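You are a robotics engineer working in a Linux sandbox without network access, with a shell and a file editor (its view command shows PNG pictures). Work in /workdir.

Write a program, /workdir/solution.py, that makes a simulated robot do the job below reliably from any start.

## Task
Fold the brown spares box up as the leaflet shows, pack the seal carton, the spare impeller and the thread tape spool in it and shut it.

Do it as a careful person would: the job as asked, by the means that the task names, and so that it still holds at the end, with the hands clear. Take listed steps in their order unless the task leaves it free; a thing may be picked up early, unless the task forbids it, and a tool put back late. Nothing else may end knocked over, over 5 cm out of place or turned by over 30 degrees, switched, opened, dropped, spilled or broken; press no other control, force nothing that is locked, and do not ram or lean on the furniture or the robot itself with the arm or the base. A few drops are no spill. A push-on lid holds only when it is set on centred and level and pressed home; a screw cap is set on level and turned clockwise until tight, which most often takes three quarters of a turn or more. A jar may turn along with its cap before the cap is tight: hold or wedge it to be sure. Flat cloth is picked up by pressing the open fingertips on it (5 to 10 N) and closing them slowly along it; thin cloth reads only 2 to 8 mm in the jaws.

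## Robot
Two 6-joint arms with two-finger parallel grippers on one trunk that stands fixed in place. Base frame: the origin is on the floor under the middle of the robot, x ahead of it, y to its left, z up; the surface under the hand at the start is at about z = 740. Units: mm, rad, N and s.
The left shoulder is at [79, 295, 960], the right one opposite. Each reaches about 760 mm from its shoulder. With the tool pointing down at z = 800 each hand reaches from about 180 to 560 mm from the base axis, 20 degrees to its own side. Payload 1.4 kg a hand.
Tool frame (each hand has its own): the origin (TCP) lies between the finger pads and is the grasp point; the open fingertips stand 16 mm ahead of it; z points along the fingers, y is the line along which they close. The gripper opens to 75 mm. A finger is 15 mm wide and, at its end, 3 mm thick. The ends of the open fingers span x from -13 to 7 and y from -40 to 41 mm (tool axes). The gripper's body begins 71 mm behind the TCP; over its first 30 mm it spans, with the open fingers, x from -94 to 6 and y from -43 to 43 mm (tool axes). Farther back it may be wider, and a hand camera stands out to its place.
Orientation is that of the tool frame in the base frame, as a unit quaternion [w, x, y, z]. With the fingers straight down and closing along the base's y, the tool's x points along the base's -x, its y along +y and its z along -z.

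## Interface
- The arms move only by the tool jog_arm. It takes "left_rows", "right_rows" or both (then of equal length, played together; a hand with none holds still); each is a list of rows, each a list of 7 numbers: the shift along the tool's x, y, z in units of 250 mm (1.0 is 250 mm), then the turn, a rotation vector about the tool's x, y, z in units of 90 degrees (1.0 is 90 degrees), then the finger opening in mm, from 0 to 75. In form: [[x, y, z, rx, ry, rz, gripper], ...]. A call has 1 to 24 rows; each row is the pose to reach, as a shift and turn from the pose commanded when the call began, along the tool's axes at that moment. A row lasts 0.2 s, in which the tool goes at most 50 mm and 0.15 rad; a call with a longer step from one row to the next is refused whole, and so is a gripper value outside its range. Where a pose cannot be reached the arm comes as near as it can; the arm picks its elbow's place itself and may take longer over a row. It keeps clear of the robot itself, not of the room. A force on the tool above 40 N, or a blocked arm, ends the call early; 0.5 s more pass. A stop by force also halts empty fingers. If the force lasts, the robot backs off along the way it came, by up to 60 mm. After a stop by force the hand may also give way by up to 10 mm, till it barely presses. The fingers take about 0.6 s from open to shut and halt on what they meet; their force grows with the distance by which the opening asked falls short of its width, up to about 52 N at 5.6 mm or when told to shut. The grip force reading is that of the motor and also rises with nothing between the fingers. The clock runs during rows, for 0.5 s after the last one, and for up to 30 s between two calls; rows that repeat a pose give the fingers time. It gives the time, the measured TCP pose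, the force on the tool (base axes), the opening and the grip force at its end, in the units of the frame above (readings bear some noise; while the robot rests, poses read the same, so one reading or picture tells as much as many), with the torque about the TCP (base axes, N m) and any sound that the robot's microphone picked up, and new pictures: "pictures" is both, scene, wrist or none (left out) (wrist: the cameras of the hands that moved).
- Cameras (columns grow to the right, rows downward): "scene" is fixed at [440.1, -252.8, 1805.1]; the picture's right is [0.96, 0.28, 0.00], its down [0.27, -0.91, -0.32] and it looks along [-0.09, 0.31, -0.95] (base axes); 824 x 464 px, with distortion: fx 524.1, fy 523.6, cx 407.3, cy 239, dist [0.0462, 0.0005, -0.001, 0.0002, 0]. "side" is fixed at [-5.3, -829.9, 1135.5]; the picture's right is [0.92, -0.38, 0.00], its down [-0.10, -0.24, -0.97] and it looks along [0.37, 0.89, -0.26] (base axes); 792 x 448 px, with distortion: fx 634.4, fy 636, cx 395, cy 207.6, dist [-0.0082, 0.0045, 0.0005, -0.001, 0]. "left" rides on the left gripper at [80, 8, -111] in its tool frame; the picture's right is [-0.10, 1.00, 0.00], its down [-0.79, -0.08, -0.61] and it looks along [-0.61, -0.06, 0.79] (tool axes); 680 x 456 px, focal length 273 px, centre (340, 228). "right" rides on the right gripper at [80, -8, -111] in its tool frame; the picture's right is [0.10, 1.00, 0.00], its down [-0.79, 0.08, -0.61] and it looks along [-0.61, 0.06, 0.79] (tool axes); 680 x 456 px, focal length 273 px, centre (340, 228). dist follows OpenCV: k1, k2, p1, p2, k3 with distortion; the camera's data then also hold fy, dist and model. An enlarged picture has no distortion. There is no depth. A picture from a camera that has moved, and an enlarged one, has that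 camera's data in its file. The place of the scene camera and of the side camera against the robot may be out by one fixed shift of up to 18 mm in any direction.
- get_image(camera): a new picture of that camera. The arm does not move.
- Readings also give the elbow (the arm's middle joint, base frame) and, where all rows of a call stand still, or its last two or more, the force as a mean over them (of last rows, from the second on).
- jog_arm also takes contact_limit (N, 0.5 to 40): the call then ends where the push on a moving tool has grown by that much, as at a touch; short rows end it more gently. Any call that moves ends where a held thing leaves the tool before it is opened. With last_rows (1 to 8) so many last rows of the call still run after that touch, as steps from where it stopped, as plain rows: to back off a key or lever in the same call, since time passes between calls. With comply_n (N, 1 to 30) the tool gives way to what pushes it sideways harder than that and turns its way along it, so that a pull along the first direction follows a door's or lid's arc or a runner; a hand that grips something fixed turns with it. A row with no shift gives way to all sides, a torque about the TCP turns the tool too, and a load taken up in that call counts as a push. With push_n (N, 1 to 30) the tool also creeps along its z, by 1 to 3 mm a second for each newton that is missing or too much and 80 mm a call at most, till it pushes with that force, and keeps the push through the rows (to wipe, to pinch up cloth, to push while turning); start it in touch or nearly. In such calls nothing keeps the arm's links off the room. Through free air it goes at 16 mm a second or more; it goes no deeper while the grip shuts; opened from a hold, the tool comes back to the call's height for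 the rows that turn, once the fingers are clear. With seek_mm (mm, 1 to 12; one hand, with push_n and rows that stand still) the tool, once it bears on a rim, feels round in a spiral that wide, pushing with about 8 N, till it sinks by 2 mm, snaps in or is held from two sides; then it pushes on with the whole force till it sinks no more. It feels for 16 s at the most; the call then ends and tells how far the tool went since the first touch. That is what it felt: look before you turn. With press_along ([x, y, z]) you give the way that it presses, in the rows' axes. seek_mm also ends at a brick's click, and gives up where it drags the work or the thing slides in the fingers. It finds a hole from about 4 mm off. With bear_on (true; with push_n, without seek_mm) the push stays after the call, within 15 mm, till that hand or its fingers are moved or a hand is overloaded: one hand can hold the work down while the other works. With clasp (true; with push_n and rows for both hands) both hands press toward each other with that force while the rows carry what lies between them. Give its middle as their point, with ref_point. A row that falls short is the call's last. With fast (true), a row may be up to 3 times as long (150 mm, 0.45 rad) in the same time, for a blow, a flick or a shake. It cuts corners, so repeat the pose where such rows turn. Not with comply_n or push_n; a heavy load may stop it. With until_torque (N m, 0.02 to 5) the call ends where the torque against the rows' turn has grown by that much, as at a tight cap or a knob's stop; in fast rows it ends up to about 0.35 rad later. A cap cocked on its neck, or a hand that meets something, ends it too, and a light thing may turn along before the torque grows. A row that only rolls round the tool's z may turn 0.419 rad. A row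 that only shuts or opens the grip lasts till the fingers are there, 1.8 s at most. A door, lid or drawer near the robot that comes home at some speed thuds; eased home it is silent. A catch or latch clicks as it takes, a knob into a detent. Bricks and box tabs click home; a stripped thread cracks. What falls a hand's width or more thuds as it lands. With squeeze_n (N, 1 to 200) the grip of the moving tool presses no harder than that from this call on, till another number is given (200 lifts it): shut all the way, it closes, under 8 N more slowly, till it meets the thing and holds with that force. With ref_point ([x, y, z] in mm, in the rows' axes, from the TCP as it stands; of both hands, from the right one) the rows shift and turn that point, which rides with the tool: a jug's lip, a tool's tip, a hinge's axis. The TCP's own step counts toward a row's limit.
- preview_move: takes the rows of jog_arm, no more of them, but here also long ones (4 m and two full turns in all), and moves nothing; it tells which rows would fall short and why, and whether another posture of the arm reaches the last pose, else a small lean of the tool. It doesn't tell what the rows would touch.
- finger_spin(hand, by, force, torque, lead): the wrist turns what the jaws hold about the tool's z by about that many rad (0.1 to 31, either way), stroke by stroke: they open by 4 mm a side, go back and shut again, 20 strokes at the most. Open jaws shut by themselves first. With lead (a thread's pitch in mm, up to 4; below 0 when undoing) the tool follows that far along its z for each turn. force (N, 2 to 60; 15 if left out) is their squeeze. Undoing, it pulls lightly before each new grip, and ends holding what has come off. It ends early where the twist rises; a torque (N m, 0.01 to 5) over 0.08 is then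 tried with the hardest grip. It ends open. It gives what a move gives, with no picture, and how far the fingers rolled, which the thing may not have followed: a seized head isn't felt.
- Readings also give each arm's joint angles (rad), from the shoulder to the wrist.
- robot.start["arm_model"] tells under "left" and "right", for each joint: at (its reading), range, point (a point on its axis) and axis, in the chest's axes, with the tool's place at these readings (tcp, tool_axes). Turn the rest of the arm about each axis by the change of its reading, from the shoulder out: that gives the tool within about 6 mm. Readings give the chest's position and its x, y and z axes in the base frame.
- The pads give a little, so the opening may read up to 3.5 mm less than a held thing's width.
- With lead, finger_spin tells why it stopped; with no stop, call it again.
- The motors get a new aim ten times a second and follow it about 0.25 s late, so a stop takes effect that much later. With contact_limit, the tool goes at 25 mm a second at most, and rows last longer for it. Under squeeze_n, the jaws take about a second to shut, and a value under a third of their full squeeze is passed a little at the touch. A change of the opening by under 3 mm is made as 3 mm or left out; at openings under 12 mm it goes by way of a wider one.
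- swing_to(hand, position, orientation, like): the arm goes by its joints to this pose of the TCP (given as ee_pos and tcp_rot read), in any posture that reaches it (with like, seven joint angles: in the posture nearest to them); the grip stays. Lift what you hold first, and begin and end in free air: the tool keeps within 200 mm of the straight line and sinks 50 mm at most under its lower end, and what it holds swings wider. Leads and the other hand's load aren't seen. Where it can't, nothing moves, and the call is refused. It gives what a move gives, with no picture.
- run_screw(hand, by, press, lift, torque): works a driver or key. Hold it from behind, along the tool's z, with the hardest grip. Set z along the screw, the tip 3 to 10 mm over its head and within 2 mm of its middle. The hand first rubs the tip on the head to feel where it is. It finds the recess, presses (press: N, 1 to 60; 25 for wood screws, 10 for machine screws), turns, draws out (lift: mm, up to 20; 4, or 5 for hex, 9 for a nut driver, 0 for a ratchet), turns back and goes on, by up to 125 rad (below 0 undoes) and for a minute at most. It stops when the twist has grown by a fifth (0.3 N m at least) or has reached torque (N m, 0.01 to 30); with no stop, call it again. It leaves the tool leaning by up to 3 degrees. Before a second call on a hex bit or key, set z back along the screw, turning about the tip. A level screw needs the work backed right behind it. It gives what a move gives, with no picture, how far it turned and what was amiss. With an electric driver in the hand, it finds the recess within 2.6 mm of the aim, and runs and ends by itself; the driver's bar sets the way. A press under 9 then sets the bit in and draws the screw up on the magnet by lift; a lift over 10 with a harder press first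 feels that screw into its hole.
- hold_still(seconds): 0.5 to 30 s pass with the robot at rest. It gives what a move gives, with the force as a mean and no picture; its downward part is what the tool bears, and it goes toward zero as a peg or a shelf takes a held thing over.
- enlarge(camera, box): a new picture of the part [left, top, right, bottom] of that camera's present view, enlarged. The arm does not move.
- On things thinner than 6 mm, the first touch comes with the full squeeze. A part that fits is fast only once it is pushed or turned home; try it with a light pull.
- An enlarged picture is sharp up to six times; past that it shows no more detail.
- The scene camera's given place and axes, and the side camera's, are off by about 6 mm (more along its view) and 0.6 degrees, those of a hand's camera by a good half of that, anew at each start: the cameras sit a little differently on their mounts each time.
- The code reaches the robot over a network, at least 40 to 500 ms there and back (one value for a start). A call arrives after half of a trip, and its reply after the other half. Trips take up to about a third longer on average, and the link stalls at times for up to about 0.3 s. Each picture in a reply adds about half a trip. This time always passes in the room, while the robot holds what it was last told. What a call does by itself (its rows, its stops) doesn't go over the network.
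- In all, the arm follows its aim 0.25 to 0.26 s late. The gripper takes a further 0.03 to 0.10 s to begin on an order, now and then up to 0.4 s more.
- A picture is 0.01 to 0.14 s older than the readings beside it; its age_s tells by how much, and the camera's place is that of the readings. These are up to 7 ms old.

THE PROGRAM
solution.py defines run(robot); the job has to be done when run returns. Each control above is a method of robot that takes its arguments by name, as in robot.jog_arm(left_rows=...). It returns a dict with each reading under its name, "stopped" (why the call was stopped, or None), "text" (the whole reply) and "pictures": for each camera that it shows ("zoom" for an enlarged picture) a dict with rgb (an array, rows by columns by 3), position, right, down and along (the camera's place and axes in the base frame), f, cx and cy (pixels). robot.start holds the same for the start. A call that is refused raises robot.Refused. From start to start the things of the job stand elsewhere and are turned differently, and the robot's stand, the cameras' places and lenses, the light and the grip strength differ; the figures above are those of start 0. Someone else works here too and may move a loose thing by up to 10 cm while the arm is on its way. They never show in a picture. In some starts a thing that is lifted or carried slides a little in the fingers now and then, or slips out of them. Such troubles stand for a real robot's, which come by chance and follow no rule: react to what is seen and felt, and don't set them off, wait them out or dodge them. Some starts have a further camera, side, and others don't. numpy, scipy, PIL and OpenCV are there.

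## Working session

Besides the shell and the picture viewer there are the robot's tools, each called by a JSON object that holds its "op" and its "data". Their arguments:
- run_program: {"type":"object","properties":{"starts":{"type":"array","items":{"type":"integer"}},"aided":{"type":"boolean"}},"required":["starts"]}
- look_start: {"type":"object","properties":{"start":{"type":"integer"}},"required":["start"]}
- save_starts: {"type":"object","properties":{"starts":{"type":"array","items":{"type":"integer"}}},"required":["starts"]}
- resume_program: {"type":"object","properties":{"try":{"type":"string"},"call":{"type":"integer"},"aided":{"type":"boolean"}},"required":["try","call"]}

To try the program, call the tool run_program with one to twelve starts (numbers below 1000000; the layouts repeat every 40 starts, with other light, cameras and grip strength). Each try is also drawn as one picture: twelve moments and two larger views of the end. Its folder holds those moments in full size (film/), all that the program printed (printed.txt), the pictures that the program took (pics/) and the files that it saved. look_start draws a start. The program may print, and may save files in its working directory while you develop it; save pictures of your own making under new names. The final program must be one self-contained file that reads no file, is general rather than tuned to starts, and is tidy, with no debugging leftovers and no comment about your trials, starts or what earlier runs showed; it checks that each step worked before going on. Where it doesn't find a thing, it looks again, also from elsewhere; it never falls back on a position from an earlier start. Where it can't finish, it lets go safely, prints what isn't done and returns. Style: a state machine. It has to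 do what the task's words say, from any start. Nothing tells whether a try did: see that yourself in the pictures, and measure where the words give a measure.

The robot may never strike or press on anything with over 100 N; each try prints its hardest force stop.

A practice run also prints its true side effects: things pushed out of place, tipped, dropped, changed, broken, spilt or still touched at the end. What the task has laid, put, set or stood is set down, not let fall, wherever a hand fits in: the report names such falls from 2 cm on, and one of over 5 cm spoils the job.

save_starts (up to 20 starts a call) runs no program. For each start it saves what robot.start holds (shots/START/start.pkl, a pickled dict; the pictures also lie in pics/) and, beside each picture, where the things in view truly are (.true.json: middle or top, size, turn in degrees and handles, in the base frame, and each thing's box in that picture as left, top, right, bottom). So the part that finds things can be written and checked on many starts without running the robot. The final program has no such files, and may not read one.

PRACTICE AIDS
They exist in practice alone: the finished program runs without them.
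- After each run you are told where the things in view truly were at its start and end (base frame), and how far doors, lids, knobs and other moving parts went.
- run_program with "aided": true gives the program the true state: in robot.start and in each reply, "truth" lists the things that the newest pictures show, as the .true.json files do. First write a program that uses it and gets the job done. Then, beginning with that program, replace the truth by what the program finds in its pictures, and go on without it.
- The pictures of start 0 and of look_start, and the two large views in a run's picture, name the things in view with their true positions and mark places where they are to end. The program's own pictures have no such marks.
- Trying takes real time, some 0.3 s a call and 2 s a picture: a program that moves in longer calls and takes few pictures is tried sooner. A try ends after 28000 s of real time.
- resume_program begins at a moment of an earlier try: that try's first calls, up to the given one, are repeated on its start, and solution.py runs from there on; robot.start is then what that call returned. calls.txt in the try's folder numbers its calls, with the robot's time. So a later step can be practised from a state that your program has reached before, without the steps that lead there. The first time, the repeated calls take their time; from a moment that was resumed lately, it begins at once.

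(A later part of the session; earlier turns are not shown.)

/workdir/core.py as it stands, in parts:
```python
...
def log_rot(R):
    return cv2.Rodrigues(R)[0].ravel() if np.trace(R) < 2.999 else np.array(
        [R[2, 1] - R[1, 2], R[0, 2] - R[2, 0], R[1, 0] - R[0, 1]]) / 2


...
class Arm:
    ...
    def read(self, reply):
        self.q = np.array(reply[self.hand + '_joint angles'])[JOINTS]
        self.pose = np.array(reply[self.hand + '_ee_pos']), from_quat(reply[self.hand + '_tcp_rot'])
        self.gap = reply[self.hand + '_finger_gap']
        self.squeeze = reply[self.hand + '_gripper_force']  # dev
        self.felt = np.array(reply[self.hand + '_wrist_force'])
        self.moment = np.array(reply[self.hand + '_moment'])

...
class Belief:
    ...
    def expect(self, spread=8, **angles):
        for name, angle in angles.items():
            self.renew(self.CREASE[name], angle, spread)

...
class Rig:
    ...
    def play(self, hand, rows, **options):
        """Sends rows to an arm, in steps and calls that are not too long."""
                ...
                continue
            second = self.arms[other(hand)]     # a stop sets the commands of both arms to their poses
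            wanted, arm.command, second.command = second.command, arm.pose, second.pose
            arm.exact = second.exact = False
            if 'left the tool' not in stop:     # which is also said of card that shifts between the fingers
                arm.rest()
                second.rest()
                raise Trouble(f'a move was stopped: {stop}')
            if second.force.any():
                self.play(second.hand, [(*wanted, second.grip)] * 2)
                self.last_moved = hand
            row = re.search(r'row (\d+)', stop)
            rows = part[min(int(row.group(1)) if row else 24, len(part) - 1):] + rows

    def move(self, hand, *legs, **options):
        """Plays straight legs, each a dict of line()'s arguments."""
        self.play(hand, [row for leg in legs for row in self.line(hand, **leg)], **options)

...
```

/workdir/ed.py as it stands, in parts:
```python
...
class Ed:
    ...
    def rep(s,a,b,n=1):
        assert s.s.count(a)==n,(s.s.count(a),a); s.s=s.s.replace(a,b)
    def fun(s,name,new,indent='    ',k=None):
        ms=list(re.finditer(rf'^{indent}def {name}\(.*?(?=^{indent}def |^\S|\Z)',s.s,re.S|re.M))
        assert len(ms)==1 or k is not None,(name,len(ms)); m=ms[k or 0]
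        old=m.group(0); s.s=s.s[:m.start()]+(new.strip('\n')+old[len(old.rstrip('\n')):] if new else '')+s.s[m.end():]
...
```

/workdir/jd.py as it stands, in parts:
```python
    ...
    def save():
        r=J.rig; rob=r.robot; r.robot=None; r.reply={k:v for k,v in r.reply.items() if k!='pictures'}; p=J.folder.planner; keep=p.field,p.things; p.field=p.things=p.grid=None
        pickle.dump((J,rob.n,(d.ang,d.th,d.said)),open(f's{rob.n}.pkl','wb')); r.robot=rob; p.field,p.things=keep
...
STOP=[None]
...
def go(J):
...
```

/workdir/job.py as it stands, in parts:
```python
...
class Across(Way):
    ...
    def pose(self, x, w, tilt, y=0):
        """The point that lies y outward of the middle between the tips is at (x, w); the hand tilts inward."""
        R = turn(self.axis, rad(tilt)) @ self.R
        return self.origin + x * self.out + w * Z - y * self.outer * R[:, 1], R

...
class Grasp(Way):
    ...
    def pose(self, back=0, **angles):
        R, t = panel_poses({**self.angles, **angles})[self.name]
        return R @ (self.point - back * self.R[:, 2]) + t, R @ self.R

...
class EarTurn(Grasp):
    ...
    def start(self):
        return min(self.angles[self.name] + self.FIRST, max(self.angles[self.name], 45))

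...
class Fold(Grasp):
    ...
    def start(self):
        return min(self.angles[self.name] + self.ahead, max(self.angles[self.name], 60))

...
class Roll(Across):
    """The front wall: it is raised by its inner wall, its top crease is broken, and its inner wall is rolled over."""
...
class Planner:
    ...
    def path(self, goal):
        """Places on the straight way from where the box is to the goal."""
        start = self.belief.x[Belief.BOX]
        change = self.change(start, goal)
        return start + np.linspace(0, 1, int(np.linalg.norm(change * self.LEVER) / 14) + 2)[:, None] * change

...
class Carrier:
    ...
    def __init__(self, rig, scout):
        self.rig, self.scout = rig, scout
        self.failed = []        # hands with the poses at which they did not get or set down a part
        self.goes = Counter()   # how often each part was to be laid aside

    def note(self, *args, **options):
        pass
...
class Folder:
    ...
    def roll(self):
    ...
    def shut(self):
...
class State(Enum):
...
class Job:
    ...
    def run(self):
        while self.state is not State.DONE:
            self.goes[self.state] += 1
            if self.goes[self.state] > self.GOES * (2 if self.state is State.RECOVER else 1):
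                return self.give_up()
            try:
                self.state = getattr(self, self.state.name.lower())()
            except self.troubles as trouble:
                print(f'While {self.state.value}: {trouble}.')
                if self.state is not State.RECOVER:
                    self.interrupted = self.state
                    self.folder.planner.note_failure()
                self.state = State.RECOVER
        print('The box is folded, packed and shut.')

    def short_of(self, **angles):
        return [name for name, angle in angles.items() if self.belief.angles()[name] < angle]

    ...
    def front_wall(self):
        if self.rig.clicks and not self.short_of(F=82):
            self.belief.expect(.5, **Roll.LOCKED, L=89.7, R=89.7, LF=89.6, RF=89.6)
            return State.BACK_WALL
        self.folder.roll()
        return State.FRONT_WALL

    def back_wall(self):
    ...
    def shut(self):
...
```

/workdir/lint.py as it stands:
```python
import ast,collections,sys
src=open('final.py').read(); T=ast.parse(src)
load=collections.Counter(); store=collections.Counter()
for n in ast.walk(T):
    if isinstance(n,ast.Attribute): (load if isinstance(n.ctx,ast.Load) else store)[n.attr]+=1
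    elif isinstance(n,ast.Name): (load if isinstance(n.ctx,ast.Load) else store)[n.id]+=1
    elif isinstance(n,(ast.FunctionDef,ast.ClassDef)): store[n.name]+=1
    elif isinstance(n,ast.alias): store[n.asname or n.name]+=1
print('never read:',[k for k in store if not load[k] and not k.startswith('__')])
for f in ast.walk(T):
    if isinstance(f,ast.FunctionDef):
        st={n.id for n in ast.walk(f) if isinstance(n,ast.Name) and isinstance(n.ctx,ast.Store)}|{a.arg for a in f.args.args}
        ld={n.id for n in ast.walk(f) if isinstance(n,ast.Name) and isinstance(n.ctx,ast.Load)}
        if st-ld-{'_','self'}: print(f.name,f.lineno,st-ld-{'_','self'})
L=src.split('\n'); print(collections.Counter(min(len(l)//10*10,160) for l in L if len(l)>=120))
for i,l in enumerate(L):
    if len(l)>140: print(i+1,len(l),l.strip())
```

```bash
cd /workdir && sed -n 55,80p runs/117_start303/log.txt | cut -c1-330; sed -n 360,372p runs/117_start303/calls.txt | cut -c1-400; cat stub.py; cat dev.py | head -90
```

```text
== FRONT_EARS call 303 t=789 box (401,203,22)
slide left ('L', 1, 0) [340. 120.] 352.34
 seen {} {} [347, 123] -7.0
plan right ('RF', -1, 0) ('hold', 150, 210, 0)
 turned {'RF': 147.5} [347, 123] -7.0 [ 62.7 -22.1  35.2] F[ 1.3  1.7 -0.1] g2.0/52.5 hold 10.7
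 seen {'RF': '88+-3.0', 'R': '89+-0.8'} {'RF': 87.5} [347, 123] -7.0
== FRONT_EARS call 336 t=882 box (341,122,-7)
== FRONT_WALL call 336 t=882 box (341,122,-7)
slide left ('R', -1, 0) [380. 300.] 202.69
 seen {} {} [387, 300] -157.0
plan left ('F', -1, 0, 0) ('hold', 150, 30, 36)
  # 364 stopped in row 5 (left hand): the held thing left the tool; the commanded pose is now the measured one
  # 366 stopped in row 3 (left hand): the held thing left the tool; the commanded pose is now the measured one
  # 367 stopped in row 4 (right hand): the arm was blocked; the commanded pose is now the measured one
While rolling the front wall over the ears: a move was stopped: stopped in row 4 (right hand): the arm was blocked; the commanded pose is now the measured one.
== RECOVER call 367 t=958 box (378,297,-157)
== FRONT_WALL call 383 t=1000 box (387,271,-157)
plan left ('F', -1, 10, 0) ('hold', 150, 60, 36)
  settle [-1.6 -0.4 -0.8] -> [-1.8 -1.7 -0. ] 6 calls; trim [-0.3 -1.3  0.1  6.   1.5  0. ]
  settle [-2.  -0.9  0.1] -> [2.1 0.6 0.4] 6 calls; trim [ 2.1 -1.3 -2.6 -4.2 -0.4  0. ]
  # 409 stopped in row 2 (left hand): the held thing left the tool; the commanded pose is now the measured one
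 rise {'LF': 89.2, 'F': 86.6, 'I': 15.4, 'RF': 89.2} [396, 272] -157.0 tilt 1 742.0 [ -2.3 -63.3  95.1] F[ 1.  -3.9  0.8] g2.0/51.7 hold 12.4
 risen {} [396, 272] -157.0 tilt 1 742.0 [ -2.8 -62.4  95.5] F[ 0.8 -3.4 -0.6] g2.0/52.0 hold 13.0
 seen {'F': '46+-0.9', 'I': '20+-1.7'} {'F': 46.3, 'T': 0.1, 'I': 21.2, 'RF': 88.1} [396, 272] -157.0
 deep 0 0.28 [-0.9 -0.3  0.3] {'F': 47.3, 'T': 3.5, 'I': 6.4} [396, 272] -157.0 [  -0.9 -105.4   43.4] F[-1.3  0.9 -0.3] g2.2/52.0 hold 12.9
 top {'F': 26.1, 'T': 84.0, 'I': 14.3} [396, 272] -157.0 [  -0.8 -117.5   28.7] F[-0.8  0.4  7. ] g2.8/52.3 hold 12.2
360 944.4 s jog_arm
361 945.9 s jog_arm
362 947.3 s jog_arm
363 950.1 s jog_arm
364 952.4 s jog_arm
365 954.1 s jog_arm
366 956.2 s jog_arm
367 958.5 s jog_arm
368 960.6 s jog_arm
369 963.1 s jog_arm
370 966.1 s jog_arm
371 968.8 s jog_arm
372 969.9 s swing_to
import sys; sys.path.insert(0,'/workdir')
from jd import *
def run(robot):
    J,d=start(robot); J.GOES=14
    go(J)
from core import *
import pickle,glob
np.set_printoptions(precision=1,suppress=True,linewidth=200)
SH={'left side':'L','right side':'R','front wall':'F','wall top':'T','inner wall':'I','back wall':'B','lid':'lid','lid flap':'flap','left front ear':'LF','right front ear':'RF','left back ear':'LB','right back ear':'RB','left lid wing':'LW','right lid wing':'RW'}
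def things(r):
    t=r['truth']; t=t['things'] if isinstance(t,dict) else t
    return {x['name']:x for x in t}
class Dev:
    """truth helpers"""
    def __init__(s,rig,aided=True): s.rig=rig; s.ang={}; s.said={}; s.n=0; s.th={}; s.cams={}; s.aided=aided
    def upd(s):
        for cam in('scene','side'):
            try: r=s.rig.robot.get_image(camera=cam)
            except Exception: continue
            s.cams[cam]=r['pictures'][cam]; d=things(r); s.th.update(d)
            for n,x in d.items():
                if 'now' in x and n[17:] in SH: s.ang[SH[n[17:]]]=round(x['now'],1)
    def loc(s,p): Rb,tb=s.rig.belief.box(); return Rb.T@(p-tb)
    def say(s,t,h=None,pic=None):
        s.upd(); Rb,tb=s.rig.belief.box()
        for n in('seal carton','spare impeller','thread tape spool'):
            if n in s.th and n in t: x=s.th[n]; t+=f" true {x['centre']} yaw {x['yaw']} tilt {x['tilt']} inbox {s.loc(np.array(x['centre']))}"
        ch={k:v for k,v in s.ang.items() if abs(v-s.said.get(k,0))>.9}; s.said.update(ch); b=s.th['brown spares box']; Rb=s.rig.belief.box()[0]
        a=s.rig.arms.get(h); snd=[l for l in s.rig.reply['text'].split('\n') if 'sound' in l or 'heard' in l]
        print(t,ch,[int(x) for x in b['centre'][:2]],b['yaw'],*(['tilt',b['tilt'],b['centre'][2]] if b['tilt'] else []),*([f"{s.loc(s.rig.tip(h)[0])} F{Rb.T@a.felt} g{a.gap}/{a.squeeze}"] if h else []),*([f'hold {s.rig.arms[other(h)].felt[2]}'] if h and s.rig.arms[other(h)].force.any() else []))
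        if pic: s.pic(*pic)
    def pic(s,at=(0,0,30),half=130,cam='side'):
        Rb,tb=s.rig.belief.box(); P=s.cams[cam]; d=Rb@np.array(at,float)+tb-P['position']; z=d@P['along']; u=P['cx']+P['f']*(d@P['right'])/z; v=P['cy']+P['f']*(d@P['down'])/z
        w=half*P['f']/z; H,W=P['rgb'].shape[:2]; hh=w*H/W; u=np.clip(u,w,W-w); v=np.clip(v,hh,H-hh)
        r=s.rig.robot.enlarge(camera=cam,box=[int(u-w),int(v-hh),int(u+w),int(v+hh)]); cv2.imwrite(f'e{s.n:02d}_{cam}.png',r['pictures']['zoom']['rgb'][...,::-1]); s.n+=1
    def fit(s,v=None):
        v=v or s.rig.last_view; im=np.clip(v.rgb[...,::-1]*(110/v.rgb.mean())**.7,0,255).astype('u1'); im[v.hidden>0]//=2
        if hasattr(v,'fit'):
            for u,g in zip(*v.fit[1:]): cv2.circle(im,tuple(u.round().astype(int).tolist()),1,(0,255,255) if g else (0,0,255),-1)
        cv2.imwrite(f'e{s.n:02d}_fit.png',im); s.n+=1
    def seed(s):
        b=s.th['brown spares box']; B=s.rig.belief; B.renew(B.BOX,[*b['centre'][:2],rad(b['yaw'])],[2,2,.01]); B.expect(.5,**s.ang)
        for n in('seal carton','spare impeller','thread tape spool'):
            if n in s.th: s.rig.obstacles[n]=shell([-28,-28,-12],[28,28,12])+s.th[n]['centre']
    def leaflet(s,c,yaw): P=shell([-210,-96,-133],[210,96,133],8); P=np.array([(x,-96+192*t,-133+266*t) for x in range(-210,211,14) for t in np.linspace(0,1,24)]); s.rig.obstacles['leaflet']=P@turn(Z,rad(yaw)).T+c
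    def save(s,name):
        r=s.rig; print('SAVE',name,'call',r.robot.n); rob=r.robot; r.robot=None; lv=r.__dict__.pop('last_view',None); rp=r.reply; r.reply={k:v for k,v in rp.items() if k!='pictures'}
        pickle.dump((r,rob.n,s.ang,s.th,s.said),open(f'/workdir/state/{name}.pkl','wb')); r.robot=rob; r.last_view=lv
class Count:
    def __init__(s,robot,n=0): s.robot=robot; s.n=n; s.start=robot.start; s.Refused=robot.Refused
    def __getattr__(s,k):
        f=getattr(s.robot,k)
        def g(**kw):
            s.n+=1; r=f(**kw)
            odd=[l for l in r.get('text','').split('\n') if l and not l.startswith(('left_','right_','chest','time','left joints','right joints','stops so far'))] if k not in('get_image','enlarge') and type(s.robot).__name__!='Fake' else []
            if odd: print('  #',s.n,' | '.join(odd)[:260])
            return r
        return g
_see=Belief.see_box; _n=[0]
def see_box(self,view,*a,**k):
    before=pickle.dumps(self); f=_see(self,view,*a,**k)
    if DUMP[0] and getattr(view,'dumped',0)==0:
        view.dumped=1; v=object.__new__(View); v.__dict__={k:x for k,x in view.__dict__.items() if k not in('brown','red','light','blue','card','fit')}
        if f<.9: pickle.dump((before,v,f),open(f'look{_n[0]:03d}{"" if f else "X"}.pkl','wb')); print(f'  (look{_n[0]:03d} {view.camera} {f:.2f})')
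        _n[0]+=1
    return f
DUMP=[False]; Belief.see_box=see_box
def load_look(fn):
    b,v,f=pickle.load(open(fn,'rb')); w=View(dict(rgb=v.rgb,right=v.axes[0],down=v.axes[1],along=v.axes[2],position=v.place,f=1,cx=0,cy=0),v.camera); w.__dict__.update(v.__dict__); b=pickle.loads(b); w.hide_shelf(*b.camera(w)); return b,w,f
def draw(v):
    im=np.clip(v.rgb[...,::-1]*(110/v.rgb.mean())**.7,0,255).astype('u1'); im[v.hidden>0]//=2
    if hasattr(v,'fit'):
        for u,g in zip(*v.fit[1:]): cv2.circle(im,tuple(u.round().astype(int).tolist()),1,(0,255,255) if g else (0,0,255),-1)
    return im

def remask(v,gap=None):
    pass

_settle=Rig.settle
def settle(self,hand,*a,**k):
    arm=self.arms[hand]; n=self.robot.n; e=lambda: self.tip(hand)[0]-arm.chain.tip(self.aim(hand))[0]
    e0=e(); _settle(self,hand,*a,**k)
    if DUMP[0] and np.linalg.norm(e())>1.6: print('  settle',e0,'->',e(),self.robot.n-n,'calls; trim',arm.trim*1e3)
Rig.settle=settle
```

```bash
cd /workdir && grep -n -B8 -A10 "force on the tool\|40 N\|too high\|above" runs/117_start325/log.txt | cut -c1-300 | head -70; cat runs/117_start325/printed.txt | tail -5 | cut -c1-300
```

```text
39-plan right ('LB', 1, -12) ('hold', -150, 30, -15)
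40- turned {'LB': 147.2, 'F': -1.6, 'T': 1.4} [343, 62] -169.0 [-63.7  21.7  38.7] F[ 2.   1.5 -0.2] g1.8/57.8 hold 10.9
41- seen {'LB': '88+-3.0', 'L': '88+-0.7'} {'LB': 87.8, 'F': -0.3} [343, 62] -169.0
42-== BACK_EARS call 249 t=541 box (345,62,-168)
43-== FRONT_EARS call 249 t=541 box (345,62,-168)
44-slide left ('L', -1, 0) [360.  60.] -168.15
45- seen {} {} [359, 63] -169.0
46-plan left ('I', -1, 12, 0) None
47:  # 272 stopped in row 4 (left hand): the force on the tool passed its limit at 40 N (the readings are from after the stop); the commanded pose is now the measured one
48:While turning the front ears in: a move was stopped: stopped in row 4 (left hand): the force on the tool passed its limit at 40 N (the readings are from after the stop); the commanded pose is now the measured one.
49-== RECOVER call 272 t=583 box (360,63,-168)
50-== FRONT_EARS call 286 t=613 box (360,63,-168)
51-plan left ('I', -1, 12, 0) None
52-pinched (-1, 12) I -2.5 4 1.0 0.17 -0.15 -0.05 [51.1, 51.1, 48.6, 48.6, 48.6] {'T': 6.6, 'I': 40.2} [359, 64] -169.0
53- seen {'I': '15+-2.5'} {'T': -1.4, 'I': 16.6} [359, 63] -169.0
54-== FRONT_EARS call 311 t=671 box (361,63,-168)
55-plan left ('LF', -1, 0) ('hold', 150, 330, 0)
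56- turned {'B': -1.0, 'lid': 1.3, 'LF': 147.4} [359, 63] -169.0 [-62.  -24.5  38.4] F[ 1.1 -1.2 -0.4] g2.1/58.1 hold 10.8
57- seen {'LF': '88+-3.0', 'L': '89+-0.8'} {'B': 0.0, 'lid': 0.0, 'LF': 87.8} [359, 63] -169.0
58-== FRONT_EARS call 332 t=723 box (360,62,-168)
While turning the front ears in: a move was stopped: stopped in row 4 (left hand): the force on the tool passe
The box is folded, packed and shut.
```

```bash
cd /workdir && grep -l "a move was stopped" runs/1[01]*_start*/printed.txt runs/1[01]*_start*/log.txt 2>/dev/null | xargs grep -h -H "a move was stopped" | cut -c1-220 | sort -u | head -40
```

```text
runs/100_start84/printed.txt:While packing the parts: a move was stopped: stopped in row 2 (right hand): the force on the tool passed its limit at 40 N (the readings are from after the stop); the commanded pose is now th
runs/100_start97/printed.txt:While folding the wings and the flap: a move was stopped: out of reach.
runs/101_start152/log.txt:While folding the wings and the flap: a move was stopped: stopped in row 5 (left hand): the force on the tool passed its limit at 40 N (the readings are from after the stop); the commanded pose 
runs/101_start152/printed.txt:While folding the wings and the flap: a move was stopped: stopped in row 5 (left hand): the force on the tool 
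runs/104_start176/printed.txt:While standing the sides up: a move was stopped: stopped in row 1 (left hand): the force on the tool passed its limit at 40 N (the readings are from after the stop); the commanded pose is no
runs/108_start135/log.txt:While raising the back wall: a move was stopped: out of reach.
runs/109_start135/log.txt:While raising the back wall: a move was stopped: out of reach.
runs/109_start135/printed.txt:While raising the back wall: a move was stopped: out of reach.
runs/110_start204/log.txt:While folding the wings and the flap: a move was stopped: out of reach.
runs/110_start204/printed.txt:While folding the wings and the flap: a move was stopped: out of reach.
runs/110_start211/log.txt:While folding the wings and the flap: a move was stopped: out of reach.
runs/110_start211/printed.txt:While folding the wings and the flap: a move was stopped: out of reach.
runs/110_start211/printed.txt:ding the wings and the flap: a move was stopped: out of reach.
runs/110_start227/log.txt:While folding the wings and the flap: a move was stopped: out of reach.
runs/110_start227/printed.txt:While folding the wings and the flap: a move was stopped: out of reach.
runs/111_start245/log.txt:While folding the wings and the flap: a move was stopped: out of reach.
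runs/111_start245/printed.txt:While folding the wings and the flap: a move was stopped: out of reach.
runs/111_start252/log.txt:While folding the wings and the flap: a move was stopped: out of reach.
runs/111_start252/log.txt:While rolling the front wall over the ears: a move was stopped: stopped in row 4 (right hand): the arm was blocked (hand on something outside); the commanded pose is now the measured one.
runs/111_start252/printed.txt:While folding the wings and the flap: a move was stopped: out of reach.
runs/111_start252/printed.txt:While rolling the front wall over the ears: a move was stopped: stopped in row 4 (right hand): the arm was blo
runs/113_start266/log.txt:While rolling the front wall over the ears: a move was stopped: stopped in row 3 (left hand): the force on the tool passed its limit at 40 N (the readings are from after the stop); the commanded
runs/113_start266/printed.txt:While rolling the front wall over the ears: a move was stopped: stopped in row 3 (left hand): the force on the
runs/113_start290/log.txt:While rolling the front wall over the ears: a move was stopped: stopped in row 6 (right hand): the force on the tool passed its limit at 40 N (the readings are from after the stop); the commande
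runs/113_start290/printed.txt:While rolling the front wall over the ears: a move was stopped: stopped in row 6 (right hand): the force on th
runs/114_start276/log.txt:While packing the parts: a move was stopped: stopped in row 6 (left hand): the force on the tool passed its limit at 40 N (the readings are from after the stop); the commanded pose is now the me
runs/114_start276/printed.txt:While packing the parts: a move was stopped: stopped in row 6 (left hand): the force on the tool passed its li
runs/116_start300/printed.txt:While turning the front ears in: a move was stopped: stopped in row 5 (left hand): the force on the tool passed its limit at 40 N (the readings are from after the stop); the commanded pose i
runs/116_start303/printed.txt:While rolling the front wall over the ears: a move was stopped: stopped in row 4 (right hand): the arm was blocked (hand on something outside); the commanded pose is now the measured one.
runs/116_start310/printed.txt:While rolling the front wall over the ears: a move was stopped: stopped in row 4 (right hand): the arm was blocked (hand on something outside); the commanded pose is now the measured one.
runs/117_start303/log.txt:While rolling the front wall over the ears: a move was stopped: stopped in row 4 (right hand): the arm was blocked; the commanded pose is now the measured one.
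runs/117_start303/printed.txt:While rolling the front wall over the ears: a move was stopped: stopped in row 4 (right hand): the arm was blo
runs/117_start325/log.txt:While turning the front ears in: a move was stopped: stopped in row 4 (left hand): the force on the tool passed its limit at 40 N (the readings are from after the stop); the commanded pose is no
runs/117_start325/printed.txt:While turning the front ears in: a move was stopped: stopped in row 4 (left hand): the force on the tool passe
```

```bash
cd /workdir && sed -n 262,274p runs/117_start325/calls.txt; cat jd.py | head -70; cat ed.py; cat build.py | head -60
```

```text
262 565.6 s get_image
263 571.4 s jog_arm
264 574.1 s jog_arm
265 574.2 s get_image
266 576.3 s jog_arm
267 577.7 s jog_arm
268 578.6 s jog_arm
269 579.7 s jog_arm
270 580.7 s jog_arm
271 581.6 s jog_arm
272 582.9 s jog_arm
273 585.2 s jog_arm
274 587.4 s jog_arm
import sys; sys.path.insert(0,'/workdir')
from dev import *
import job,time
from job import *
def hook(J,d):
    def note(*a,hand=None,truth=False):
        if a==('SAVE',):
            if DUMP[0]: d.save(); print('SAVE',J.rig.robot.n)
            return
        t=' '.join(str(round(x,2) if isinstance(x,float) else x) for x in a)
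        d.say(t,hand) if truth and d.aided else print(t)
    Folder.note=Carrier.note=staticmethod(note)
def start(robot,name=None,aided=True,dump=True):
    """name: pickle file of a saved Job"""
    DUMP[0]=dump and type(robot).__name__!='Fake'
    if name is None: J=Job(Count(robot)); extra=None
    else:
        J,n,extra=pickle.load(open(name if '/' in name else glob.glob(f'/workdir/runs/{name[:3]}_start{name.split("_")[1]}/s{name.split("_")[2]}.pkl')[0],'rb')); J.rig.robot=Count(robot,n)
        B=J.belief
        if len(B.x)==59: B.x=np.insert(B.x,45,0); B.P=np.insert(np.insert(B.P,45,0,0),45,0,1); B.P[45,45]=.01
        if type(robot).__name__=='Fake':
            for h,a in J.rig.arms.items(): robot.cmd[h]=a.command; robot.q[h]=a.q; robot.g[h]=a.gap
    for k in('chosen','failed','barred'): J.folder.planner.__dict__.setdefault(k,[])
    J.folder.__dict__.setdefault('reseated',Counter()); J.folder.__dict__.setdefault('lid_went_down',False)
    d=Dev(J.rig,aided and 'truth' in robot.start); hook(J,d)
    if extra: d.ang={**extra[0],**d.ang}; d.th={**extra[1],**d.th}; d.said=extra[2]
    def save():
        r=J.rig; rob=r.robot; r.robot=None; r.reply={k:v for k,v in r.reply.items() if k!='pictures'}; p=J.folder.planner; keep=p.field,p.things; p.field=p.things=p.grid=None
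        pickle.dump((J,rob.n,(d.ang,d.th,d.said)),open(f's{rob.n}.pkl','wb')); r.robot=rob; p.field,p.things=keep
    for st in State:
        def wrap(fn,st=st):
            def g(self):
                b=self.belief.x[Belief.BOX]; print(f'== {st.name} call {self.rig.robot.n} t={self.rig.reply["time"]:.0f} box ({b[0]:.0f},{b[1]:.0f},{deg(b[2]):.0f})')
                if DUMP[0]: self.goes[st]-=1; save(); self.goes[st]+=1
                if STOP[0] and STOP[0](self): raise Halt
                try: return fn(self)
                except (ArithmeticError,LookupError,ValueError,cv2.error):
                    import traceback; print('CRASH',traceback.format_exc()); raise
            g.orig=fn; return g
        k=st.name.lower()
        if hasattr(Job,k): fn=getattr(Job,k); setattr(Job,k,wrap(getattr(fn,'orig',fn)))
    d.save=save
    return J,d
STOP=[None]
class Halt(Exception): pass
def go(J):
    if type(J.rig.robot.robot).__name__=='Fake':
        try: J.run()
        except Halt: print('halted')
        return
    import contextlib,traceback
    with open('log.txt','w',buffering=1) as f,contextlib.redirect_stdout(f):
        try: J.run()
        except Halt: print('halted')
        except Exception: print('CRASH',traceback.format_exc())
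    L=open('log.txt').read().split('\n')
    print('\n'.join(l[:110] for l in L if l.startswith(('While','Not done','The box is','CRASH')))[-700:])
import re
class Ed:
    def __init__(s,fn): s.fn=fn; s.s=open(fn).read()
    def rep(s,a,b,n=1):
        assert s.s.count(a)==n,(s.s.count(a),a); s.s=s.s.replace(a,b)
    def fun(s,name,new,indent='    ',k=None):
        ms=list(re.finditer(rf'^{indent}def {name}\(.*?(?=^{indent}def |^\S|\Z)',s.s,re.S|re.M))
        assert len(ms)==1 or k is not None,(name,len(ms)); m=ms[k or 0]
        old=m.group(0); s.s=s.s[:m.start()]+(new.strip('\n')+old[len(old.rstrip('\n')):] if new else '')+s.s[m.end():]
    def save(s): compile(s.s,s.fn,'exec'); open(s.fn,'w').write(s.s)
"""python build.py -> final.py (one file); python build.py s also copies it to solution.py"""
import re,sys,ast,shutil
HEAD='''"""Folds the spares box, packs the three parts in it and shuts it.

The arms are soft and their readings are off, so a Kalman filter keeps track of the joints' offsets, the cameras'
mounts, the box's place and its creases from the card's outline in the pictures. For each step a planner picks a
hand, a grasp and a place for the box. A state machine takes the leaflet's steps one by one and checks each of them.
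"""
import re
from collections import Counter
from contextlib import suppress
from enum import Enum
from itertools import compress, islice, product

import cv2
import numpy as np
from scipy.ndimage import distance_transform_edt, map_coordinates
from scipy.sparse import csr_matrix
from scipy.sparse.csgraph import dijkstra
from scipy.spatial import cKDTree
from scipy.spatial.transform import Rotation
'''
def body(fn):
    L=open(fn).read().split('\n'); i=max(k for k,l in enumerate(L) if l.startswith(('import ','from ')))
    return '\n'.join(L[i+1:]).strip('\n')
s=HEAD+'\n'+'\n\n\n'.join(body(f) for f in('core.py','sv.py','job.py'))+'\n'
s=s.replace("    def note(self, *args, **options):\n        pass\n\n","")
s='\n'.join(l for l in s.split('\n') if not re.match(r'\s*(self\.note\(|self\.label \+?= |view\.fit = )',l) and not l.endswith('# dev'))
assert 'note(' not in s.replace('note_failure(','') and '.label' not in s
from wrap import wrap; s=wrap(s); open('final.py','w').write(s); print(len(s.split('\n')),'lines')
if 's' in sys.argv: shutil.copy('final.py','solution.py')
```

```bash
cd /workdir && cp job.py job_25.py && cp core.py core_23.py && cat > e34.py <<'EOF'
from ed import Ed
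e=Ed('core.py')
e.rep("""            if second.force.any():
                self.play(second.hand, [(*wanted, second.grip)] * 2)
                self.last_moved = hand
""","""            if second.force.any():
                self.press_again(second.hand, *wanted)
                self.last_moved = hand
""")
e.rep("""    def move(self, hand, *legs, **options):
""",'''    def press_again(self, hand, place, R):
        """Takes up a push that a stop has ended, though not from so far beyond that the arm would count as blocked."""
        arm, farthest = self.arms[hand], self.MOST_LAG + 5
        lag = place - arm.pose[0]
        print('  again', np.linalg.norm(lag).round(), np.linalg.norm(log_rot(R @ arm.pose[1].T)).round(3))  # dev
        self.play(hand, [(arm.pose[0] + lag * farthest / max(np.linalg.norm(lag), farthest), R, arm.grip)] * 2)
        print('  after', np.linalg.norm(arm.command[0] - arm.pose[0]).round(), arm.felt)  # dev

    def move(self, hand, *legs, **options):
''')
e.save()
e=Ed('job.py')
e.rep("""        if self.rig.clicks and not self.short_of(F=82):
            self.belief.expect(.5, **Roll.LOCKED, L=89.7, R=89.7, LF=89.6, RF=89.6)
            return State.BACK_WALL
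        self.folder.roll()
        return State.FRONT_WALL
""","""        if self.short_of(F=82) or not self.rig.clicks and self.goes[State.FRONT_WALL] <= self.GOES // 2:
            self.folder.roll()
            return State.FRONT_WALL
        if not self.rig.clicks:
            self.doubts.append('the front wall stays up, but its tabs were not heard to click home')
        self.belief.expect(.5, **Roll.LOCKED, L=89.7, R=89.7, LF=89.6, RF=89.6)
        return State.BACK_WALL
""")
e.rep("""        self.goes = Counter()

""","""        self.goes, self.doubts = Counter(), []

""")
e.rep("""        print('The box is folded, packed and shut.')
""","""        print('; '.join(['The box is folded, packed and shut', *self.doubts]) + '.')
""")
e.save()
EOF
python e34.py && sed -i "s/J.folder.__dict__.setdefault('reseated',Counter());/J.__dict__.setdefault('doubts',[]); J.folder.__dict__.setdefault('reseated',Counter());/" jd.py && ls runs/117_start303/*.pkl && cat > solution.py <<'EOF'
import sys; sys.path.insert(0,'/workdir')
from jd import *
def run(robot):
    J,d=start(robot,'117_303_336'); J.GOES=14
    STOP[0]=lambda J: J.state is not State.FRONT_WALL
    go(J)
    print(open('log.txt').read()[-2500:])
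EOF
```

```text
runs/117_start303/look005X.pkl
runs/117_start303/look093.pkl
runs/117_start303/s0.pkl
runs/117_start303/s101.pkl
runs/117_start303/s155.pkl
runs/117_start303/s17.pkl
runs/117_start303/s181.pkl
runs/117_start303/s212.pkl
runs/117_start303/s247.pkl
runs/117_start303/s26.pkl
runs/117_start303/s272.pkl
runs/117_start303/s303.pkl
runs/117_start303/s336.pkl
runs/117_start303/s367.pkl
runs/117_start303/s37.pkl
runs/117_start303/s383.pkl
runs/117_start303/s472.pkl
runs/117_start303/s513.pkl
runs/117_start303/s552.pkl
runs/117_start303/s595.pkl
runs/117_start303/s625.pkl
runs/117_start303/s650.pkl
runs/117_start303/s692.pkl
runs/117_start303/s740.pkl
runs/117_start303/s785.pkl
runs/117_start303/s788.pkl
runs/117_start303/s853.pkl
```

{"op": "resume_program", "data": {"try": "117_start303", "call": 336, "aided": true}}

```text
start 303: the program ran to its end; ended at 1123 s after 107 calls; force stops 0; side effects: none; picture: runs/121_start303/film.png
truly, at the start (base frame, mm): brown spares box middle [446.0, 151.0, 741.0], turned -26.0 degrees; seal carton middle [529.0, -100.0, 752.0], turned -119.0 degrees; brown spares box inside top [447.0, 153.0, 743.0], turned -26.0 degrees; spare impeller middle [600.0, 0.0, 751.0], turned -1.0 degrees; thread tape spool middle [344.0, -114.0, 749.0], turned 172.0 degrees; brown spares box inner wall middle [378.0, 11.0, 741.0], turned to -0.0 degrees (shut 90.0, open 0.0); brown spares box left side middle [343.0, 201.0, 741.0], turned to -0.0 degrees (shut 90.0, open 0.0); brown spares box wall top middle [392.0, 39.0, 741.0], turned to -0.0 degrees (shut 90.0, open 0.0); brown spares box left back ear middle [384.0, 284.0, 741.0], turned to 0.0 degrees (shut 90.0, open 0.0); brown spares box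 left front ear middle [303.0, 118.0, 741.0], turned to -0.0 degrees (shut 90.0, open 0.0); brown spares box front wall middle [405.0, 66.0, 741.0], turned to -0.0 degrees (shut 90.0, open 0.0); brown spares box back wall middle [487.0, 236.0, 741.0], turned to -0.0 degrees (shut 90.0, open 0.0); brown spares box right front ear middle [508.0, 18.0, 741.0], turned to -0.0 degrees (shut 90.0, open 0.0); brown spares box left lid wing middle [435.0, 364.0, 741.0], turned to 0.0 degrees (shut 90.0, open 0.0); brown spares box lid middle [526.0, 316.0, 741.0], turned to -0.0 degrees (shut 90.0, open 0.0); brown spares box right side middle [549.0, 102.0, 741.0], turned to -0.0 degrees (shut 90.0, open 0.0)
truly, at the end (base frame, mm): brown spares box middle [386.0, 300.0, 742.0], turned -157.0 degrees; seal carton middle [529.0, -100.0, 752.0], turned -119.0 degrees; brown spares box inside top [387.0, 298.0, 743.0], turned -157.0 degrees; spare impeller middle [600.0, 0.0, 751.0], turned -1.0 degrees; thread tape spool middle [344.0, -114.0, 749.0], turned 172.0 degrees; brown spares box wall top middle [361.0, 359.0, 797.0], turned to 80.3 degrees (shut 90.0, open 0.0); brown spares box lid middle [456.0, 131.0, 741.0], turned to 0.2 degrees (shut 90.0, open 0.0); brown spares box inner wall middle [363.0, 355.0, 771.0], turned to 98.8 degrees (shut 90.0, open 0.0); brown spares box front wall middle [360.0, 362.0, 769.0], turned to 89.6 degrees (shut 90.0, open 0.0); brown spares box back wall middle [422.0, 213.0, 742.0], turned to -0.4 degrees (shut 90.0, open 0.0); brown spares box right front ear middle [309.0, 336.0, 769.0], turned to 89.6 degrees (shut 90.0, open 0.0); brown spares box right lid wing middle [363.0, 89.0, 742.0], turned to 0.6 degrees (shut 90.0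, open 0.0); brown spares box right back ear middle [358.0, 218.0, 769.0], turned to 87.3 degrees (shut 90.0, open 0.0); brown spares box left back ear middle [464.0, 262.0, 769.0], turned to 87.6 degrees (shut 90.0, open 0.0); brown spares box lid flap middle [489.0, 53.0, 742.0], turned to 0.1 degrees (shut 90.0, open 0.0); brown spares box left lid wing middle [552.0, 167.0, 742.0], turned to 0.4 degrees (shut 90.0, open 0.0)
truly, parts that move: brown spares box inner wall turns from 90 (shut) to 0 (open) degrees: -0 at the start, -0 to 107.7 on the way, 98.8 at the end; brown spares box left side turns from 90 (shut) to 0 (open) degrees: -0 at the start, -0 to 146.8 on the way, 89.6 at the end; brown spares box wall top turns from 90 (shut) to 0 (open) degrees: -0 at the start, -1.4 to 97.5 on the way, 80.3 at the end; brown spares box left back ear turns from 90 (shut) to 0 (open) degrees: 0 at the start, -24.9 to 147.8 on the way, 87.6 at the end; brown spares box left front ear turns from 90 (shut) to 0 (open) degrees: -0 at the start, -24.6 to 148.3 on the way, 89.6 at the end; brown spares box front wall turns from 90 (shut) to 0 (open) degrees: -0 at the start, -1.4 to 90.5 on the way, 89.6 at the end; brown spares box back wall turns from 90 (shut) to 0 (open) degrees: -0 at the start, -0.8 to 5 on the way, -0.4 at the end; brown spares box right front ear turns from 90 (shut) to 0 (open) degrees: -0 at the start, -26.6 to 147.5 on the way, 89.6 at the end

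== FRONT_WALL call 336 t=882 box (341,122,-7)
slide left ('R', -1, 0) [380. 300.] 202.69
 seen {} {} [386, 300] -157.0
plan left ('F', -1, 0, 0) ('hold', 150, 30, 36)
  # 366 stopped in row 6 (left hand): the held thing left the tool; the commanded pose is now the measured one
  again 94.0 0.265
  after 81.0 [-0.3  0.5  6.7]
 rise {'F': 84.1, 'B': 5.0, 'I': 13.2, 'RF': 89.0} [386, 301] -157.0 tilt 5 747.0 [ -0.6 -62.8  99.8] F[ 0.2 -4.6  1.1] g2.0/52.1 hold 9.7
 risen {'LF': 89.0} [386, 300] -157.0 tilt 5 747.0 [ -1.2 -62.  100.1] F[ 0.9 -3.1  1.3] g2.0/51.7 hold 9.4
 seen {'F': '46+-0.7', 'I': '19+-1.6'} {'F': 46.1, 'B': -0.0, 'T': 0.4, 'I': 20.0, 'RF': 88.1} [385, 301] -157.0
  settle [-1.3 -0.  -0.5] -> [-1.7 -1.7 -0.2] 6 calls; trim [ 1.4  0.3  1.8 -4.   0.   0. ]
 deep 0 -0.72 [ 3.2  1.2 -0. ] {'F': 47.3, 'T': 4.8, 'I': 5.4} [385, 301] -157.0 [   3.2 -104.    41.9] F[ 1.7 -1.1  2.1] g2.4/51.5 hold 9.9
 top {'F': 24.4, 'T': 90.0, 'I': 8.5} [385, 301] -157.0 [   0.9 -117.6   26.3] F[1.  0.6 6.3] g2.4/52.0 hold 10.2
 again {'F': 86.8, 'T': 32.4, 'I': 3.3, 'RF': 89.3} [385, 301] -157.0 [  1.4 -69.6  57.7] F[ 1.9 -4.2  2.8] g2.2/51.7 hold 9.6
 seen {'F': '49+-1.2', 'T': '49+-3.6', 'I': '13+-3.2'} {'F': 48.6, 'T': 50.2, 'I': 12.1, 'RF': 88.1} [385, 301] -157.0
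 up 1.0 [1.5 1.6 0.9] {'LF': 91.9, 'F': 90.4, 'B': 1.4, 'RF': 91.3} [385, 301] -157.0 tilt 1 743.0 [  1.5 -37.6  73. ] F[-0.8 -3.9  1.2] g75.0/0.1 hold 10.4
 roll [0.7 0.3 1.3] {'L': 90.2, 'LF': 90.2, 'B': -0.0, 'T': 97.5, 'I': 53.0, 'R': 90.1, 'RF': 89.6} [386, 300] -157.0 [  0.7 -50.7  10.3] F[0.4 0.1 3.7] g35.2/1.5 hold 9.4
 clamp {'F': 89.4, 'T': 72.0, 'I': 101.3} [386, 300] -157.0 tilt 1 742.0 [  0.7 -60.9  11.6] F[-1.5 -0.9  1.4] g14.4/16.2 hold 10.4
 drag 12 -32.0 {'T': 70.4, 'I': 104.6} [386, 300] -157.0 [ -3.4 -61.2   5.2] F[-0.8  0.4 19.9] g13.6/9.0 hold 10.1
  # 435 heard: click, click
 drag 18 -26.0 {'T': 80.4, 'I': 100.0} [386, 300] -157.0 [ -1.9 -64.3  16.5] F[ 0.2 -0.9 23.5] g9.0/19.1 hold 9.1
 seen {'F': '88+-0.8', 'T': '81+-1.1', 'I': '98+-1.1'} {'I': 98.8} [386, 300] -157.0
== FRONT_WALL call 443 t=1122 box (380,300,-157)
== BACK_WALL call 443 t=1122 box (380,300,-157)
halted
```

```bash
cd /workdir && cat > e35.py <<'EOF'
from ed import Ed
e=Ed('core.py')
e.fun('press_again','''    def press_again(self, hand, place, R):
        """Takes up a push that a stop has ended, though not from so far beyond that the arm would count as blocked."""
        arm, farthest = self.arms[hand], 96
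        lag = place - arm.pose[0]
        self.play(hand, [(arm.pose[0] + lag * farthest / max(np.linalg.norm(lag), farthest), R, arm.grip)] * 2)
''')
e.save()
EOF
python e35.py && python build.py s && python lint.py | tail -15; diff cand_116.py solution.py; cp solution.py cand_122.py
```

```text
2842 lines
never read: ['sides', 'back_ears', 'front_ears', 'front_wall', 'back_wall', 'wings', 'recover', '_']
coloured 992 {'view'}
glares 996 {'view'}
catch 1101 {'outward'}
Counter({120: 48, 130: 2})
777c777
<                 self.play(second.hand, [(*wanted, second.grip)] * 2)
---
>                 self.press_again(second.hand, *wanted)
781a782,787
>     def press_again(self, hand, place, R):
>         """Takes up a push that a stop has ended, though not from so far beyond that the arm would count as blocked."""
>         arm, farthest = self.arms[hand], 96
>         lag = place - arm.pose[0]
>         self.play(hand, [(arm.pose[0] + lag * farthest / max(np.linalg.norm(lag), farthest), R, arm.grip)] * 2)
> 
2707c2713
<         self.goes = Counter()
---
>         self.goes, self.doubts = Counter(), []
2727c2733
<         print('The box is folded, packed and shut.')
---
>         print('; '.join(['The box is folded, packed and shut', *self.doubts]) + '.')
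2761,2765c2767,2773
<         if self.rig.clicks and not self.short_of(F=82):
<             self.belief.expect(.5, **Roll.LOCKED, L=89.7, R=89.7, LF=89.6, RF=89.6)
<             return State.BACK_WALL
<         self.folder.roll()
<         return State.FRONT_WALL
---
>         if self.short_of(F=82) or not self.rig.clicks and self.goes[State.FRONT_WALL] <= self.GOES // 2:
>             self.folder.roll()
>             return State.FRONT_WALL
>         if not self.rig.clicks:
>             self.doubts.append('the front wall stays up, but its tabs were not heard to click home')
>         self.belief.expect(.5, **Roll.LOCKED, L=89.7, R=89.7, LF=89.6, RF=89.6)
>         return State.BACK_WALL
```

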